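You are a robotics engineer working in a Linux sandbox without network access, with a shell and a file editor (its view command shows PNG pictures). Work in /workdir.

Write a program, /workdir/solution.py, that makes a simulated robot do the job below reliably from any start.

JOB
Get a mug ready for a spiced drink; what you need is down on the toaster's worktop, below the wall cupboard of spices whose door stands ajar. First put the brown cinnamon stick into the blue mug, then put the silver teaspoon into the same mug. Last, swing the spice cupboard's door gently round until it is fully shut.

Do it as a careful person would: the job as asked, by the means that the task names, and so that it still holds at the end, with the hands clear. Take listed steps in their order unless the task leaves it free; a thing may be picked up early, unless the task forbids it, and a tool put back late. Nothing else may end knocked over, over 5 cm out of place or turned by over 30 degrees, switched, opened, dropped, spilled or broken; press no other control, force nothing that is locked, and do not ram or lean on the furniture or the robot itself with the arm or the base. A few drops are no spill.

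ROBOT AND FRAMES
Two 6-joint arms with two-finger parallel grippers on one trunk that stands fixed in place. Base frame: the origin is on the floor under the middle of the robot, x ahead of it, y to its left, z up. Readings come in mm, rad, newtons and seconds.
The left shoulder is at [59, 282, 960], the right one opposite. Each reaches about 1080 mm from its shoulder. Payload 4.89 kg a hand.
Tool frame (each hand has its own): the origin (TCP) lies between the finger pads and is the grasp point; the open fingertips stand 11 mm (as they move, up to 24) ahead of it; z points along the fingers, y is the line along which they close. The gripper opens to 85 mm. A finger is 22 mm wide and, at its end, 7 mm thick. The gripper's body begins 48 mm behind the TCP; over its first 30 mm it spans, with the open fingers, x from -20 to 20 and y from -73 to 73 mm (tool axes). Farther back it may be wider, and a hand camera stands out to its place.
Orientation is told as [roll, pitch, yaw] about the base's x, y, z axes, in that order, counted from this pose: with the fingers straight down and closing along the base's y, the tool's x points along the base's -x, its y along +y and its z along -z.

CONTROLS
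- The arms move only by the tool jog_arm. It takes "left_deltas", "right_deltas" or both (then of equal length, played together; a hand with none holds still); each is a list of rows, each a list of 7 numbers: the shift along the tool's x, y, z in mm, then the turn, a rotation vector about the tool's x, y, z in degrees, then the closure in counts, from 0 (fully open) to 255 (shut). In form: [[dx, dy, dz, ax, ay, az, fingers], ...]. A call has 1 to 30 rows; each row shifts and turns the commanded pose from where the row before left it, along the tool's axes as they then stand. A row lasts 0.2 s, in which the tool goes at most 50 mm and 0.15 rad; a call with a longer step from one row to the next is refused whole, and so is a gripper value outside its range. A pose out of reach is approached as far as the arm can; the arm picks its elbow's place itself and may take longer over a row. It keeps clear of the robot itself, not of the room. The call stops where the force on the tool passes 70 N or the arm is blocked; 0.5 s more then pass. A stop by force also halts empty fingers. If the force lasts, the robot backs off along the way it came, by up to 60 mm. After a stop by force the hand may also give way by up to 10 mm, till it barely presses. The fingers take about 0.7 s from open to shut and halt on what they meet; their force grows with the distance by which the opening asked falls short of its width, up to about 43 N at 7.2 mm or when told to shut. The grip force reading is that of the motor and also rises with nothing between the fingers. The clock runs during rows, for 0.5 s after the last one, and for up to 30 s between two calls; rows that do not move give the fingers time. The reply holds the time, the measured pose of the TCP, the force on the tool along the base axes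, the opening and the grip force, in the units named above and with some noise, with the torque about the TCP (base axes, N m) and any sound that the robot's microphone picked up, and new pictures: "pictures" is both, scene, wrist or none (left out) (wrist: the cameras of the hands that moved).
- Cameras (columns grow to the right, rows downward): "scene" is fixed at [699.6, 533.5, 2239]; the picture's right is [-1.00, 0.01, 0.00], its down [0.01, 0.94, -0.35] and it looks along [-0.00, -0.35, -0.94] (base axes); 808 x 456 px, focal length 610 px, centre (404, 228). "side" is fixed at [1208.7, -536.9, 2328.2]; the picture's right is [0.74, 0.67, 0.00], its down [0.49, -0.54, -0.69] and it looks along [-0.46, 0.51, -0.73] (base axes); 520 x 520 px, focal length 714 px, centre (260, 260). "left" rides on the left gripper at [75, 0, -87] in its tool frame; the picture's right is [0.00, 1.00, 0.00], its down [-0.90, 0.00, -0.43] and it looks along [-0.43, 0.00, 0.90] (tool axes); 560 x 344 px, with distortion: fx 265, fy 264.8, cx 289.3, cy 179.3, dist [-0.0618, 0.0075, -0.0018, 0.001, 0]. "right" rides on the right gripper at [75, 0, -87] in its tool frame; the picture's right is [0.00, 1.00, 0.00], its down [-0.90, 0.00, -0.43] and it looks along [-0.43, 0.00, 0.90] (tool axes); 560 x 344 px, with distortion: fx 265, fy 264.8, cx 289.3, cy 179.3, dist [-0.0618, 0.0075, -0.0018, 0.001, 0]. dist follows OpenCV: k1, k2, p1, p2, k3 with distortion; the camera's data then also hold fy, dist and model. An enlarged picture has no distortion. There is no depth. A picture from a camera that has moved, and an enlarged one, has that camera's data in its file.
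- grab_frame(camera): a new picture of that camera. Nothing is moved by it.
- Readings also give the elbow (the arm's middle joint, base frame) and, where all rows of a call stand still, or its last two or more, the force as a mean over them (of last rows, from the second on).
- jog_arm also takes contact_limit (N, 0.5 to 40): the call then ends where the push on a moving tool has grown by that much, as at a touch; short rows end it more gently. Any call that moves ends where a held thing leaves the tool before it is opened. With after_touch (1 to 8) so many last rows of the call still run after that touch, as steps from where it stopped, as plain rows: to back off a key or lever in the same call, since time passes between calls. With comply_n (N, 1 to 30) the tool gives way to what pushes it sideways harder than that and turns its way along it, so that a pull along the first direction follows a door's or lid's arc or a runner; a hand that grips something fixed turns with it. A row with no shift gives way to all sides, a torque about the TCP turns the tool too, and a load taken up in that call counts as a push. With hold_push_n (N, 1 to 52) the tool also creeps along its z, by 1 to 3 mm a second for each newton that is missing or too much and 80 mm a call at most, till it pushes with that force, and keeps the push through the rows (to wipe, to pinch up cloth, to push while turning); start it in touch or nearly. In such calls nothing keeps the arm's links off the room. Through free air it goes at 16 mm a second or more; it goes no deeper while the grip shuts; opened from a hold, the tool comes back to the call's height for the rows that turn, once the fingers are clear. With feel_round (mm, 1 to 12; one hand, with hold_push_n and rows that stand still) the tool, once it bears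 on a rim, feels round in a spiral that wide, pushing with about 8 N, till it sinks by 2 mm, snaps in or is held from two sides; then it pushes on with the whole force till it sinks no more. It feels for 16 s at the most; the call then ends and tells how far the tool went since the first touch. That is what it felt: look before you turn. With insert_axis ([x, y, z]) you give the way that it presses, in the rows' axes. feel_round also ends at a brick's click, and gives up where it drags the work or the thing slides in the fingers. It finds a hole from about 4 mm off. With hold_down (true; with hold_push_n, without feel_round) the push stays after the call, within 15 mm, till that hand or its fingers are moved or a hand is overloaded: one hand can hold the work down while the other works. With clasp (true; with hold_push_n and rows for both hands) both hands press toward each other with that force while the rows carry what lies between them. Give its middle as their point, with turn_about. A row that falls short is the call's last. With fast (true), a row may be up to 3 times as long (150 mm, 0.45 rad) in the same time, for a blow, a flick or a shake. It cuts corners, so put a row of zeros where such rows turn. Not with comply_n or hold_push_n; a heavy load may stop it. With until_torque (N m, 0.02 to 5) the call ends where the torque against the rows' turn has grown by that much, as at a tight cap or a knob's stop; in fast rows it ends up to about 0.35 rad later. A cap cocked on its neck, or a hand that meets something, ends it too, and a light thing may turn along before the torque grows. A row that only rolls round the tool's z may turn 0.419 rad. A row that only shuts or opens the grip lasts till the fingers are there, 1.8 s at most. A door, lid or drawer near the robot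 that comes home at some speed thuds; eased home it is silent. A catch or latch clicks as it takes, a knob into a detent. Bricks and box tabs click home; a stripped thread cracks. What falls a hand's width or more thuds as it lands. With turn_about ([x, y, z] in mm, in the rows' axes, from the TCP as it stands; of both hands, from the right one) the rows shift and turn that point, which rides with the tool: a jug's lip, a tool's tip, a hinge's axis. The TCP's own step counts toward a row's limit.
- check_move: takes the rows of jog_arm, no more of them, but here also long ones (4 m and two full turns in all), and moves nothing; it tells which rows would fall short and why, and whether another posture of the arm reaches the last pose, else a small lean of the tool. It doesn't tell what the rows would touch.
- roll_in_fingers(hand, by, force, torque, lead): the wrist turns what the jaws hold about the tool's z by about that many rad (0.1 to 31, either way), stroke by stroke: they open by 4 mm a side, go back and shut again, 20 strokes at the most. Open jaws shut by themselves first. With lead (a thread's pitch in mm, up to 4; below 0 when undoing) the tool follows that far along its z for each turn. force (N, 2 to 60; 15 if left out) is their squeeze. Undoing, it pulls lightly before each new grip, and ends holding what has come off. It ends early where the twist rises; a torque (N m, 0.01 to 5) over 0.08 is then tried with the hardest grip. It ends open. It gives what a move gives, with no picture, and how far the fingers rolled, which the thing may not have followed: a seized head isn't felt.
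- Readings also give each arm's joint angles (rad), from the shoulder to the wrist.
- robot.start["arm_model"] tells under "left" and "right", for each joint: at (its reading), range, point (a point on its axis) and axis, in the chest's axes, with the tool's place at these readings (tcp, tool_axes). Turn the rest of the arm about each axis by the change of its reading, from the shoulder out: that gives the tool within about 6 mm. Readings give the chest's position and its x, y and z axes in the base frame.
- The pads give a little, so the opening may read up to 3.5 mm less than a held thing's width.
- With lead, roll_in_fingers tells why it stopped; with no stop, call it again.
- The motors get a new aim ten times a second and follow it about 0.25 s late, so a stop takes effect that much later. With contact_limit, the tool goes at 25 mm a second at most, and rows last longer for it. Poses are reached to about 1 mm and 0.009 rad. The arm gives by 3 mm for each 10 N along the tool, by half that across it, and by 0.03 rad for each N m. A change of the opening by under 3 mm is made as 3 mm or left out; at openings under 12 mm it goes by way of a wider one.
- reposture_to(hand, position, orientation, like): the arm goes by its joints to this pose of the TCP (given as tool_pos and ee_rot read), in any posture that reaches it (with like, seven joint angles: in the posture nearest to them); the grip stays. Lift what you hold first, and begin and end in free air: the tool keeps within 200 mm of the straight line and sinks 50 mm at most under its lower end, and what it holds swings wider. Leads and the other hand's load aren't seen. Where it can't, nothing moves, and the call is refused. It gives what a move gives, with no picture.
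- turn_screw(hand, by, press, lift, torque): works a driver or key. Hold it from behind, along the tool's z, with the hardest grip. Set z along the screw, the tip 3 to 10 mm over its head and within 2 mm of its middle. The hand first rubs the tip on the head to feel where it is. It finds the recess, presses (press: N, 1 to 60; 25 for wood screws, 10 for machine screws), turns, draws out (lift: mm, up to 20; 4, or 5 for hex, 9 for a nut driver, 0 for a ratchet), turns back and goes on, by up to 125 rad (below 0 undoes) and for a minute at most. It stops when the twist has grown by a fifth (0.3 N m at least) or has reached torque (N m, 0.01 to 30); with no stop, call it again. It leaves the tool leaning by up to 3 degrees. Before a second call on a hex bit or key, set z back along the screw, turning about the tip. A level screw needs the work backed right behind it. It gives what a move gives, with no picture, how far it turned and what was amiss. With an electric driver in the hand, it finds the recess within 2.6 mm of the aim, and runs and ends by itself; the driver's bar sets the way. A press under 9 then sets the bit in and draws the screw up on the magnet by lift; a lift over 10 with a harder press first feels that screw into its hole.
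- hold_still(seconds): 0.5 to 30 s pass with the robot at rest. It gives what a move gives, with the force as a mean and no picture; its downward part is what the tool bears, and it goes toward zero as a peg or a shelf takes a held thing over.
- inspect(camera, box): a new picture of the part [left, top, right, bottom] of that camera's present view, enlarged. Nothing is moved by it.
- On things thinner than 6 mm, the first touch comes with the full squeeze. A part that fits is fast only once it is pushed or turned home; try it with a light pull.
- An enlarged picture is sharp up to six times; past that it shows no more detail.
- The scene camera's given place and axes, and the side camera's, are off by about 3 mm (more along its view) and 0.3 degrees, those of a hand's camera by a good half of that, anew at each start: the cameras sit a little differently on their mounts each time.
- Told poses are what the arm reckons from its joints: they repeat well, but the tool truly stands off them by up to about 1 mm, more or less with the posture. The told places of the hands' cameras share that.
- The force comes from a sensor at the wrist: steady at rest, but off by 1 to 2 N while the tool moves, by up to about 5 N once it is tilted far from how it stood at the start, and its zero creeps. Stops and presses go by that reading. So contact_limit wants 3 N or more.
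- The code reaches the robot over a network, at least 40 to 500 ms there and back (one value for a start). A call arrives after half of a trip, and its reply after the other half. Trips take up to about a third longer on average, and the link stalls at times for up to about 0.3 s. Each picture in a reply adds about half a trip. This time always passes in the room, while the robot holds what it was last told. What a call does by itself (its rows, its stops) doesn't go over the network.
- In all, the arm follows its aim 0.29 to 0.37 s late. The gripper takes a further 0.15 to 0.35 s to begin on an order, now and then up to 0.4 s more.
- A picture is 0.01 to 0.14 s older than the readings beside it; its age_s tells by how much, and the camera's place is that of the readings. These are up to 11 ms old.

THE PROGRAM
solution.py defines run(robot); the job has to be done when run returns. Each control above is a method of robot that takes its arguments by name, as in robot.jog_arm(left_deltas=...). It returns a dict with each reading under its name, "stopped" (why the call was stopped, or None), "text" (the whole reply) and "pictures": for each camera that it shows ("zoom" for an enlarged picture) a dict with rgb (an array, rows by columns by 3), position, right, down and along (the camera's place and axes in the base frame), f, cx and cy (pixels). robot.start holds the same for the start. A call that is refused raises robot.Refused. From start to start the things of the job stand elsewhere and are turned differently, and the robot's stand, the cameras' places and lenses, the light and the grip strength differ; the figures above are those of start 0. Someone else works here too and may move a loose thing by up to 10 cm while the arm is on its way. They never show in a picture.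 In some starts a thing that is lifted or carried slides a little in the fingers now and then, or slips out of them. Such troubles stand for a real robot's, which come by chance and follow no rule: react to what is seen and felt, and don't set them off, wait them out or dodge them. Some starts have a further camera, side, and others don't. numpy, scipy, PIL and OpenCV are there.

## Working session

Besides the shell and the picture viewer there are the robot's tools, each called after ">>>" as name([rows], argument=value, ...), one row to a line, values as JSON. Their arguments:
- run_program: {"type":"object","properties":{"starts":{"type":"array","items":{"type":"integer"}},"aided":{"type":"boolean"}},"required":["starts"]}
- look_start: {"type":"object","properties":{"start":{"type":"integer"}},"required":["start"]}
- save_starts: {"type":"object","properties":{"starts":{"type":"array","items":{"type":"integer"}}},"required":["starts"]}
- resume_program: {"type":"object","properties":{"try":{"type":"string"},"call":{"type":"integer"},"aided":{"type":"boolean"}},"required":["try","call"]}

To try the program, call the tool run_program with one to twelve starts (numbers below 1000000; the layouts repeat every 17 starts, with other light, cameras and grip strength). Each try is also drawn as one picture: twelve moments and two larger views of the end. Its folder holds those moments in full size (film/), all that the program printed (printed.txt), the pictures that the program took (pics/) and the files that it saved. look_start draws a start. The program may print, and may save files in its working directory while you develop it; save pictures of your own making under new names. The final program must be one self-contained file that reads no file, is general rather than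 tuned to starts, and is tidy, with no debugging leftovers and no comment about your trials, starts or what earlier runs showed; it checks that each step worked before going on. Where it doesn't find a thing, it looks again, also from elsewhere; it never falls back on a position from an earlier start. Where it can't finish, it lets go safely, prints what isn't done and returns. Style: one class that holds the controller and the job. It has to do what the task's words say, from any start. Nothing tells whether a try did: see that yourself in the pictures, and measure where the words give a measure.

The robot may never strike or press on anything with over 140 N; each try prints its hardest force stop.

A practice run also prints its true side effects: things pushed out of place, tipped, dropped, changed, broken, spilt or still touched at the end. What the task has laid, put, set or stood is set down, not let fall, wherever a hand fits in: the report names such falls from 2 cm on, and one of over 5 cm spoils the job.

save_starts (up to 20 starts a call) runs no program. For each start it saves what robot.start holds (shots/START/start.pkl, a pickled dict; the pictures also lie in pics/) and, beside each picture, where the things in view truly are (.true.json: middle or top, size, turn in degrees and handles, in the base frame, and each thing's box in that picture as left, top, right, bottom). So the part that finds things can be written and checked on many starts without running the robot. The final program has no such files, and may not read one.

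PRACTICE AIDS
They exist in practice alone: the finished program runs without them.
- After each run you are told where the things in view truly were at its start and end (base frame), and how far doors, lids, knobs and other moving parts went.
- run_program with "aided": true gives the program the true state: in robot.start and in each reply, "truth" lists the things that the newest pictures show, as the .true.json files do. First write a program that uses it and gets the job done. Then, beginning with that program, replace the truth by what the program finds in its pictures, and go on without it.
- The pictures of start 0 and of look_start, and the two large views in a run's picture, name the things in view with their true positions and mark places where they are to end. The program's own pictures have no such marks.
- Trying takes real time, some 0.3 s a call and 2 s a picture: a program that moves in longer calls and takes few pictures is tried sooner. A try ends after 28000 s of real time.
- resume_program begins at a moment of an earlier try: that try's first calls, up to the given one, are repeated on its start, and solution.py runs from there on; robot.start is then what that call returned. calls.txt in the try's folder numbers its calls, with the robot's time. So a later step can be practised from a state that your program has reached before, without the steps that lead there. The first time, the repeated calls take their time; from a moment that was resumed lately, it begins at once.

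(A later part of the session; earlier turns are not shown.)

```bash
cd /workdir && wc -l main.py dev.py && cat main.py | sed -n 1,420p
```

```text
  960 main.py
   58 dev.py
 1018 total
"""Put the cinnamon stick and then the teaspoon into the blue mug, and shut the spice cupboard.

A pose is (x, y, z, heading, lean): the TCP, the way the hand faces, and how far the fingers are
raised from straight down toward that way. The pads always stay upright, so a thing gripped by its
tail with a leaning hand hangs tip down once the hand leans the other way.
Lengths are in mm, angles in rad.
"""
from itertools import product
from math import comb

import cv2
import numpy as np
from scipy.ndimage import map_coordinates
from scipy.optimize import least_squares, minimize
from scipy.spatial.transform import Rotation

UP = np.array([0.0, 0.0, 1.0])
RISE = np.array([0.0, 0.0, 1.0, 0.0, 0.0])
TURN = np.array([0.0, 0.0, 0.0, 1.0, 0.0])
# Weights that make a length of a change of pose.
SPAN = np.array([1.0, 1.0, 1.0, 150.0, 150.0])

# The kitchen, measured from the worktop's corner by the cooker: u along the front edge, w to the wall.
TOP = 910.0
WORKTOP = np.array([500.0, 345.0])
# Where the wood ends, as first point, last point and inward way: front, cooker, far end, toaster's foot.
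EDGES = np.array([[[20, -6], [450, -6], [0, 1]], [[-9, 20], [-9, 330], [1, 0]],
                  [[498, 50], [498, 345], [-1, 0]], [[220, 343], [320, 343], [0, -1]]], float)
FURNITURE = np.array([
    [[132, 345, TOP], [460, 530, 1100]],     # toaster
    [[-8, 415, TOP], [100, 525, 1165]],      # jar
    [[20, 360, 1240], [550, 700, 2100]],     # spice cupboard
    [[-620, 310, 1440], [22, 700, 2100]],    # hood
    [[-620, -60, 0], [-5, 700, 930]],        # cooker
    [[-620, 300, TOP], [-60, 700, 1090]],    # pans on its back burners
    [[-620, 640, 0], [1500, 800, 2400]],     # wall
])
HINGE = np.array([545.0, 345.0])
DOOR_WIDTH, DOOR_THICK, DOOR_FOOT, DOOR_HEAD = 517.0, 18.0, 1310.0, 2036.0
DOOR_PARTS = np.array([
    [[0, -DOOR_THICK, DOOR_FOOT], [DOOR_WIDTH, 0, DOOR_HEAD]],
    [[461, 0, 1340], [481, 36, 1595]],       # handle
])

MUG, STICK, SPOON = "blue mug", "cinnamon stick", "teaspoon"
MUG_RADIUS, MUG_WALL, MUG_FLOOR, MUG_RIM, MUG_HANDLE = 39.0, 4.0, TOP + 6, TOP + 92, 78.0
CIRCLE = np.radians(np.arange(0.0, 360.0, 4.0))
# The middle line of the mug's handle, as distance from the mug's axis and height.
HANDLE_LINE = np.array([[48, 79], [56, 79], [64, 78], [71, 71], [73, 62], [73, 52], [73, 42], [71, 33],
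                        [64, 26], [56, 25], [48, 25]]) + [0.0, TOP]
LENGTH = {STICK: 75.0, SPOON: 135.0}
AXIS_HEIGHT = {STICK: 4.5, SPOON: 4.0}
# Half width at distances from the tip, the end that goes into the mug first.
OUTLINE = {
    STICK: ([0, 75], [5.2, 5.2]),
    SPOON: ([0, 4, 12, 22, 32, 40, 46, 70, 100, 122, 131, 135], [1, 7, 11.5, 13, 11, 6, 2.6, 2.6, 4.5, 6, 5, 1]),
}
# Grips: distances from the tail, and leans of the hand in degrees, the best ones first.
GRIPS = {STICK: ([8], [-50, -42, -34, -25, -15]), SPOON: ([16, 26], [-20, -30, -10, 0])}
# The opening asked for a hold; the stick is brittle and gets a light squeeze.
SQUEEZE = {STICK: 7.0, SPOON: 0.0}
# The least score of a match. A place's doubt grows with the camera's distance and as sight and score fall.
FOUND = {MUG: 0.4, STICK: 0.48, SPOON: 0.35}
SURE = 350.0
# Views of the worktop, whole and part by part: spot, distance, and the hand's turns and leans in degrees.
TURNS, LEANS = np.array([0, 20, -20, 40, -40, 60, -60]), np.array([15, 5, 25, 35])
VIEWS = [((250, 170), 330, TURNS + 20, LEANS + 10)]
VIEWS += [(spot, 250, TURNS, LEANS) for spot in ((120, 80), (400, 80), (400, 270), (230, 280), (70, 300))]
VIEWS += [((300, 200), 280, TURNS + 80, LEANS), ((200, 200), 280, TURNS - 70, LEANS)]

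PAD_HALF, PAD_THICK, TIP = 11.0, 7.0, 24.5
SHUT, LOOSE, OPEN = 0.0, 20.0, 30.0
HOVER = 40.0
# The hand camera's place, and a line of sight that passes well clear of the fingers (tool frame).
CAMERA, SIGHT = np.array([75.0, 0.0, -87.0]), np.array([-0.3, 0.0, 0.954])


class SpicedMug:
    """The controller of the left arm and the job that it does."""

    def __init__(self, robot):
        self.robot = robot
        self.state = robot.start
        self.rng = np.random.default_rng(0)
        self.gap = float(self.reading("gripper_width"))
        self.heading = 0.0
        self.clicked = False
        self.load = self.picked_at = None
        self.corner = self.room = self.door = None
        self.waiting, self.stood = [STICK, SPOON], set()
        self.places, self.doubt = {}, {}
        self.handle_votes = np.zeros(len(CIRCLE))
        self.other_arm = np.array(self.state["right_tool_pos"]) + np.array([[[-450, -90, -30], [110, 90, 600]]])
        self.read_arm()

    # ---------------------------------------------------------------- arm and hand

    def read_arm(self):
        """Take the link lengths from the arm's model."""
        model = self.state["arm_model"]["left"]
        point, across = np.array(model["point"]), np.array(model["axis"][1])
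        offset = (point - point[0]) @ across
        flat = point - np.outer(offset, across)
        down = np.array(model["tool_axes"][2])
        self.base = self.state["chest position"] + point[0]
        self.upper_side, self.fore_side, self.wrist_side = offset[2], offset[3], offset[5]
        self.upper = np.linalg.norm(flat[3] - flat[2])
        self.fore = np.linalg.norm(flat[4] - flat[3])
        self.link = np.linalg.norm(np.cross(point[6] - point[5], down))
        self.tool = (np.array(model["tcp"]) - point[5]) @ down

    @staticmethod
    def way(angle):
        """Level unit vectors at these angles."""
        return np.stack([np.cos(angle), np.sin(angle), np.zeros_like(angle)], -1)

    @staticmethod
    def bearing(vector):
        return np.arctan2(vector[1], vector[0])

    @staticmethod
    def wrap(angle):
        return (angle + np.pi) % (2 * np.pi) - np.pi

    @classmethod
    def axes(cls, poses):
        """The tool's x, y and z, as rows."""
        ahead, lean = cls.way(poses[..., 3]), poses[..., 4:5]
        return np.stack([-np.cos(lean) * ahead - np.sin(lean) * UP, np.cross(UP, ahead),
                         np.sin(lean) * ahead - np.cos(lean) * UP], -2)

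    def reading(self, name):
        return np.array(self.state[f"left_{name}"], float)

    def tool_axes(self):
        return (Rotation.from_euler("xyz", self.reading("ee_rot")).as_matrix() * [-1, 1, -1]).T

    def pose(self):
        """The measured pose, with the heading counted through from the last one."""
        _, y, z = self.tool_axes()
        heading = self.heading + self.wrap(self.bearing(y) - np.pi / 2 - self.heading)
        return np.array([*self.reading("tool_pos"), heading, np.arctan2(z @ self.way(heading), -z[2])])

    def arm_balls(self, poses, axes):
        """Centres and radii of balls that cover the arm, and how much play its joints have left."""
        wrist = poses[:, :3] - self.tool * axes[:, 2]
        reach = wrist - self.base
        span = np.maximum(np.hypot(reach[:, 0], reach[:, 1]), abs(self.wrist_side) + 1)
        yaw = self.bearing(reach.T) - np.arcsin(self.wrist_side / span)
        ahead, across = self.way(yaw), self.way(yaw + np.pi / 2)
        link = np.cross(axes[:, 2], across)
        bend = np.linalg.norm(link, axis=1)
        link /= np.maximum(bend, 1e-6)[:, None]
        knuckle = wrist - self.link * link
        out, high = ((knuckle - self.base) * ahead).sum(1), knuckle[:, 2] - self.base[2]
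        far = np.hypot(out, high)
        lift = np.arctan2(high, out) + np.arccos(
            np.clip((self.upper ** 2 + far ** 2 - self.fore ** 2) / (2 * self.upper * far), -1, 1))
        elbow = self.base + self.upper * (np.cos(lift)[:, None] * ahead + np.sin(lift)[:, None] * UP)
        fore_end = knuckle + (self.fore_side - self.wrist_side) * across
        twist = np.arctan2(-(link * axes[:, 1]).sum(1), -(link * axes[:, 0]).sum(1))
        twist = poses[:, 3] - yaw + self.wrap(twist - poses[:, 3] + yaw)
        play = np.min([4 * (168 - np.degrees(abs(twist))), 2 * (np.degrees(np.arcsin(np.minimum(bend, 1))) - 20),
                       self.upper + self.fore - 5 - far, far - 250], 0)
        centres = [wrist + (knuckle - wrist) * t for t in (0.4, 0.8, 1.22)]
        centres += [knuckle + (fore_end - knuckle) * t for t in (0.35, 0.7, 1.1)]
        centres += [fore_end + (elbow + self.fore_side * across - fore_end) * t for t in np.linspace(0, 1, 9)]
        centres += [elbow + self.upper_side * across]
        return np.stack(centres, 1), np.array([46] * 13 + [55, 65, 75]), play

    @classmethod
    def hand_balls(cls, gap, load):
        """Balls (x, y, z, radius) that cover the hand and its load, in the tool frame."""
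        half = gap / 2
        back = 13 * (max(half - 5, 0) / 37.5) ** 2
        finger = [(side * x, half + y, z - back, r) for side in (-1, 1) for x, y, z, r in (
            (6, 3.5, 19, 6.5), (5.5, 5, 8, 7.5), (5, 6, -3, 8), (5, 9, -14, 10), (10, 7, -27, 11), (5, 24, -23, 10.5))]
        finger += [(0, 39 + 0.6 * half, -42, 15), (0, 54 + 0.2 * half, -63, 15), (0, 12 + half / 2, -52, 22),
                   (0, 22, -82, 25)]
        body = [(0, 0, z, 43) for z in (-118, -150, -185, -222, -262)]
        body += [(-40, 0, -100, 28), (80, 0, -98, 21), (52, 0, -112, 12)]
        balls = np.array(finger + [(x, -y, z, r) for x, y, z, r in finger] + body)
        return balls if load is None else np.vstack([balls, cls.load_balls(*load)])

    @staticmethod
    def load_balls(name, tip, tail):
        """Balls that cover the held stick or spoon."""
        at = np.linspace(5, LENGTH[name] - 5, int(LENGTH[name] / 9))
        side = np.maximum(np.interp(at, *OUTLINE[name]) - 5.5, 0)
        line = tip + np.outer(at / LENGTH[name], tail - tip)
        wide = side > 1
        shift = np.outer(side[wide], [0, 1, 0])
        centres = np.vstack([line[~wide], line[wide] + shift, line[wide] - shift])
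        return np.c_[centres, np.full(len(centres), 5.5)]

    def balls(self, poses, gap, load):
        """Centres and radii of the balls of hand, load and arm for a list of poses, and the joints' play."""
        axes, hand = self.axes(poses), self.hand_balls(gap, load)
        arm, arm_radii, play = self.arm_balls(poses, axes)
        return np.concatenate([poses[:, None, :3] + hand[:, :3] @ axes, arm], 1), np.r_[hand[:, 3], arm_radii], play

    # ---------------------------------------------------------------- the room

    def set_room(self, x, y, angle):
        """Place the kitchen by the middle of the worktop and the way of its front edge."""
        self.room = np.array([self.way(angle), self.way(angle + np.pi / 2), UP])
        self.corner = np.array([x, y, 0]) - np.append(WORKTOP / 2, 0) @ self.room

    def to_room(self, points):
        return (points - self.corner) @ self.room.T

    def from_room(self, u, w, z):
        return self.corner + np.stack(np.broadcast_arrays(u, w, z), -1) @ self.room

    def door_axes(self, angle):
        """Rows: from the hinge to the free edge, out of the door's face, and up."""
        cos, sin = np.cos(angle), np.sin(angle)
        return np.array([[-cos, -sin, 0], [sin, -cos, 0], [0, 0, 1]]) @ self.room

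    @staticmethod
    def box_distance(points, boxes):
        """Signed distance to the nearest of some upright boxes."""
        parts = [np.ascontiguousarray(points[..., i], np.float32) for i in range(3)]
        nearest = np.inf
        for low, high in np.asarray(boxes, np.float32):
            x, y, z = (np.maximum(a - part, part - b) for a, b, part in zip(low, high, parts))
            outside = np.sqrt(np.maximum(x, 0) ** 2 + np.maximum(y, 0) ** 2 + np.maximum(z, 0) ** 2)
            nearest = np.minimum(nearest, outside + np.minimum(np.maximum(np.maximum(x, y), z), 0))
        return nearest

    @staticmethod
    def segment_distance(points, first, last):
        """Distance to segments, and how far along them the nearest points lie (0 to 1)."""
        along = last - first
        part = np.clip(((points - first) * along).sum(-1) / ((along ** 2).sum(-1) + 1e-9), 0, 1)
        return np.linalg.norm(first + part[..., None] * along - points, axis=-1), part

    def mug_distance(self, points, hollow):
        """Distance to the mug's wall alone, or to all of it; an unseen mug may stand anywhere."""
        over = points[..., 2] - MUG_RIM
        if MUG not in self.places:
            return over
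        offset = points - self.places[MUG]
        radius = np.hypot(offset[..., 0], offset[..., 1])
        out = abs(radius - MUG_RADIUS + MUG_WALL / 2) - MUG_WALL / 2 if hollow else radius - MUG_RADIUS
        body = np.hypot(np.maximum(out, 0), np.maximum(over, 0)) + np.minimum(np.maximum(out, over), 0)
        if SPOON in self.stood:
            body = np.minimum(body, np.hypot(np.maximum(radius - 45, 0), np.maximum(abs(over - 15) - 20, 0)) - 17)
        if self.handle_votes.max() < 0.1:
            return np.minimum(body, np.hypot(np.maximum(abs(radius - 60) - 18, 0), np.maximum(over + 8, 0)))
        way = CIRCLE[self.handle_votes.argmax()]
        local = offset @ np.array([self.way(way), self.way(way + np.pi / 2), UP]).T
        return np.minimum(body, self.box_distance(local, [[[MUG_RADIUS, -10, TOP], [MUG_HANDLE, 10, MUG_RIM - 6]]]))

    def clearance(self, poses, gap, load=None, hollow=False, door=None):
        """For each pose the room left to furniture and joint limits, to the mug, and to the worktop."""
        centres, radii, play = self.balls(poses.reshape(-1, 5), gap, load)
        at_door = (centres - self.from_room(*HINGE, 0.0)) @ self.door_axes(self.door if door is None else door).T
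        height = centres[..., 2] - TOP
        fixed = np.min([self.box_distance(self.to_room(centres), FURNITURE), self.box_distance(at_door, DOOR_PARTS),
                        self.box_distance(centres, self.other_arm), np.where(radii > 12, height + 10, np.inf)], 0)
        rooms = np.minimum(fixed, play[:, None] + radii), self.mug_distance(centres, hollow), height
        return np.array([(room - radii).min(1).reshape(poses.shape[:-1]) for room in rooms])

    def room_to_grip(self, poses, name):
        """For each pose on the worktop the room that the open hand has there and on its way down."""
        stack = poses[:, None] + np.outer([0, HOVER / 2, HOVER], RISE)
        far, mug, _ = self.clearance(stack, OPEN).min(-1)
        room = np.minimum(far - 4, mug + 4)
        centres, radii, _ = self.balls(poses, OPEN, None)
        for other in set(self.places) - {MUG, name}:
            distance, part = self.segment_distance(centres, *self.places[other] + (TOP + AXIS_HEIGHT[other]) * UP)
            room = np.minimum(room, (distance - np.interp(part * LENGTH[other], *OUTLINE[other]) - radii).min(1) + 8)
        return room

    # ---------------------------------------------------------------- planning

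    @staticmethod
    def curve(knots, count):
        """Poses along Bezier curves."""
        order, t = knots.shape[-2] - 1, np.linspace(0, 1, count)[:, None]
        k = np.arange(order + 1)
        return (np.array([comb(order, i) for i in k]) * t ** k * (1 - t) ** (order - k)) @ knots

    def plan(self, start, goal):
        """A smooth free path, or None; what is carried stays low and well over the worktop."""
        def lack(poses, margins, slope):
            """How far poses fall short of the margins, which taper off to the room that the ends have."""
            tapers = [room + slope * np.linalg.norm((poses - end) * SPAN, axis=-1, keepdims=True)
                      for room, end in zip(at_ends, (start, goal))]
            room = np.moveaxis(self.clearance(poses, self.gap, self.load), 0, -1)
            return np.maximum(np.minimum(np.minimum(*tapers), margins) - room, 0)

        def cost(knots):
            poses = self.curve(knots, 36)
            steps = np.linalg.norm(np.diff(poses, axis=1) * SPAN, axis=-1)
            short = lack(poses, [45, 28, 28], 0.25)
            toll = 1 + (0.15 * short + 0.03 * short ** 2).sum(-1)
            if self.load is not None:
                middle = self.to_room(poses[..., :3] + (self.load[1] + self.load[2]) / 2 @ self.axes(poses))
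                outside = np.maximum(abs(middle[..., :2] - WORKTOP / 2) - WORKTOP / 2 + 90, 0).sum(-1)
                toll += outside / 25 + (middle[..., 2] - TOP) / 60
            return ((steps + 3) * (toll[:, 1:] + toll[:, :-1])).sum(1)

        at_ends = self.clearance(np.array([start, goal]), self.gap, self.load).T
        if at_ends[1].min() < 4:
            return None
        straight = np.linspace(start, goal, 6)
        size = min(1.0, np.linalg.norm((goal - start) * SPAN) / 300 + 0.03)
        for boldness, margin in ((size, 34), (1.0, 34), (1.5, 30), (0.6, 26), (2.0, 22), (1.0, 20)):
            best, mean = straight, straight
            spread = boldness * np.outer([0, 1, 1, 1, 1, 0], [110, 110, 110, 0.6, 0.5])
            for _ in range(14):
                noise = self.rng.normal(size=(70, 6, 5)) + self.rng.normal(size=(70, 1, 5))
                knots = np.concatenate([[best], mean + 0.7 * noise * spread])
                elite = knots[np.argsort(cost(knots))[:8]]
                best, mean, spread = elite[0], elite.mean(0), 0.45 * spread + 0.6 * elite.std(0)
            path = self.curve(best, 200)
            if lack(path, [margin, 20, 20], 0.1).max() < 4:
                return path
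        return None

    def insertion(self, load):
        """The best path from over the mug to where the load's tip stands on its floor, and its cost."""
        _, tip, tail = load
        mug = self.places[MUG]
        slant = np.arctan2(tip[0] - tail[0], tip[2] - tail[2])
        facing = self.bearing(mug - self.base)

        def paths(*choices):
            turn, steep, swing, short, shift = (choice[..., None] for choice in np.broadcast_arrays(*choices))
            t = np.linspace(1, 0, 7)
            heading, lean = np.broadcast_arrays(facing + turn, slant + steep + swing * t - np.pi / 2)
            poses = np.concatenate([np.zeros(lean.shape + (3,)), heading[..., None], lean[..., None]], -1)
            height = (MUG_FLOOR + 2 + short) * (1 - t) + (MUG_RIM + 25) * t
            foot = mug - (shift * (1 - t ** 2))[..., None] * self.way(heading) + height[..., None] * UP
            poses[..., :3] = foot - tip @ self.axes(poses)
            return poses

        steep, swing, short = np.array(list(product(np.radians([56, 62, 69, 76, 83, 90]),
                                                    np.radians([0, 20, 40]), [0, 7, 14]))).T[..., None]
        shifts = np.arange(-12, 25, 3.0)
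        wall = self.clearance(paths(0.0, steep, swing, short, shifts), LOOSE - 2, load, hollow=True)[1].min(-1)
        shift = shifts[np.argmax(wall - 0.02 * abs(shifts), 1)][:, None]
        turn = np.radians(np.arange(-105, 106, 15))
        poses = paths(turn, steep, swing, short, shift)
        far, wall, _ = self.clearance(poses, LOOSE - 2, load, hollow=True).min(-1)
        cost = (3 * np.maximum(9 - wall, 0) + np.maximum(32 - far, 0) + 4 * abs(turn) + 12 * steep + 6 * swing
                + 1.5 * short + 1e3 * ((far < 14) | (wall < 3)))
        best = np.unravel_index(np.argmin(cost), cost.shape)
        return poses[best], cost[best]

    def grip(self, name, ends, inset, lean, skew=0.0, backward=False):
        """The pose with the pads' lowest corner on the worktop beside the thing, and the load that it gives."""
        tip, tail = ends
        along = (tail - tip) / LENGTH[name]
        facing = self.bearing(tail - self.base)
        pose = np.array([0, 0, 0, facing + self.wrap(self.bearing(along) + skew + np.pi * backward - facing), lean])
        axes = self.axes(pose)
        corner = np.array([np.clip(100 * lean, -PAD_HALF, PAD_HALF), 0, TIP])
        pose[:3] = tail - inset * along + TOP * UP - corner @ axes
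        level = np.array([np.cos(lean), 0, -np.sin(lean)]) * (-1 if backward else 1)
        held = corner + (AXIS_HEIGHT[name] - 1) * axes[:, 2]
        return pose, (name, held + (LENGTH[name] - inset) * level, held - inset * level)

    def rank_grips(self, name, choices):
        """Of choices (cost, inset, lean, skew, backward) those that have room, as (cost, pose, load), best first."""
        ends = self.places[name]
        facing = self.bearing(ends[1] - self.base)
        options = []
        for (cost, *choice), side, lap in product(choices, [ends, ends[::-1]] if name == STICK else [ends], (-1, 0, 1)):
            pose, load = self.grip(name, side, *choice)
            pose += 2 * np.pi * lap * TURN
            options.append((cost + 5 * abs(pose[3] - facing), pose, load))
        rooms = self.room_to_grip(np.array([pose for _, pose, _ in options]), name) if options else []
        return sorted(((cost + 1.5 * max(27 - room, 0), pose, load) for (cost, pose, load), room in zip(options, rooms)
                       if room > 10), key=lambda option: option[0])

    def tail_grips(self, name):
        """Grips by the tail with which the thing can be stood in the mug."""
        insets, leans = GRIPS[name]
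        choices = []
        for inset, lean in product(insets, np.radians(leans)):
            at_mug = self.insertion(self.grip(name, self.places[name], inset, lean)[1])[1]
            cost = at_mug + inset - insets[0] + 25 * abs(lean - np.radians(leans[0]))
            choices += [(cost + 100 * abs(skew), inset, lean, skew, False)
                        for skew in np.radians([0, -7, 7, -14, 14]) if at_mug < 1e3]
        return self.rank_grips(name, choices)

    def middle_grips(self, name):
        """Any grips that will do to move the thing to a better place."""
        insets = (12, 25, 37) if name == STICK else (16, 35, 55, 75)
        return self.rank_grips(name, [
            (abs(inset - insets[2]) / 4 + 25 * abs(lean) + 100 * abs(skew), inset, lean, skew, backward)
            for inset, lean, skew, backward in product(insets, np.radians([0, -15, -30, -45, 15, 30]),
                                                       np.radians([0, -14, 14, -26, 26]), (False, True))])

    def better_place(self, pose, load):
        """Where to lay down what is gripped at this pose, so that it can be taken by its tail; or None."""
        name, tip, tail = load
        insets, leans = GRIPS[name]
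        options = []
        for u, w, turn in product(range(120, 401, 70), range(90, 231, 70), np.radians(range(-180, 181, 30))):
            down = pose + turn * TURN
            down[:2] = (self.from_room(u, w, 0.0) - (tip + tail) / 2 @ self.axes(down))[:2]
            ends = (down[:3] + np.array([tip, tail]) @ self.axes(down)) * [1, 1, 0]
            apart = [self.segment_distance(point, *ends)[0] for other in set(self.places) - {name}
                     for point in np.atleast_2d(self.places[other])]
            if min(apart, default=np.inf) > MUG_HANDLE + 15:
                options.append([down, self.grip(name, ends, insets[0], np.radians(leans[0]))[0]])
        if not options:
            return None
        options = np.array(options)
        room = self.room_to_grip(options.reshape(-1, 5), name).reshape(-1, 2).min(1)
        cost = 20 * np.maximum(30 - room, 0) + np.linalg.norm((options[:, 0] - pose) * [1, 1, 1, 80, 0], axis=1)
        return options[cost.argmin(), 0] if room[cost.argmin()] > 12 else None

    def viewpoint(self, spot, distance, turns, leans):
        """A free pose from which the hand camera sees the spot; the first turn and lean (degrees) are the best."""
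        turn, lean, away = np.array(list(product(np.radians(turns), np.radians(leans), (1, 0.85, 1.15, 1.3)))).T
```

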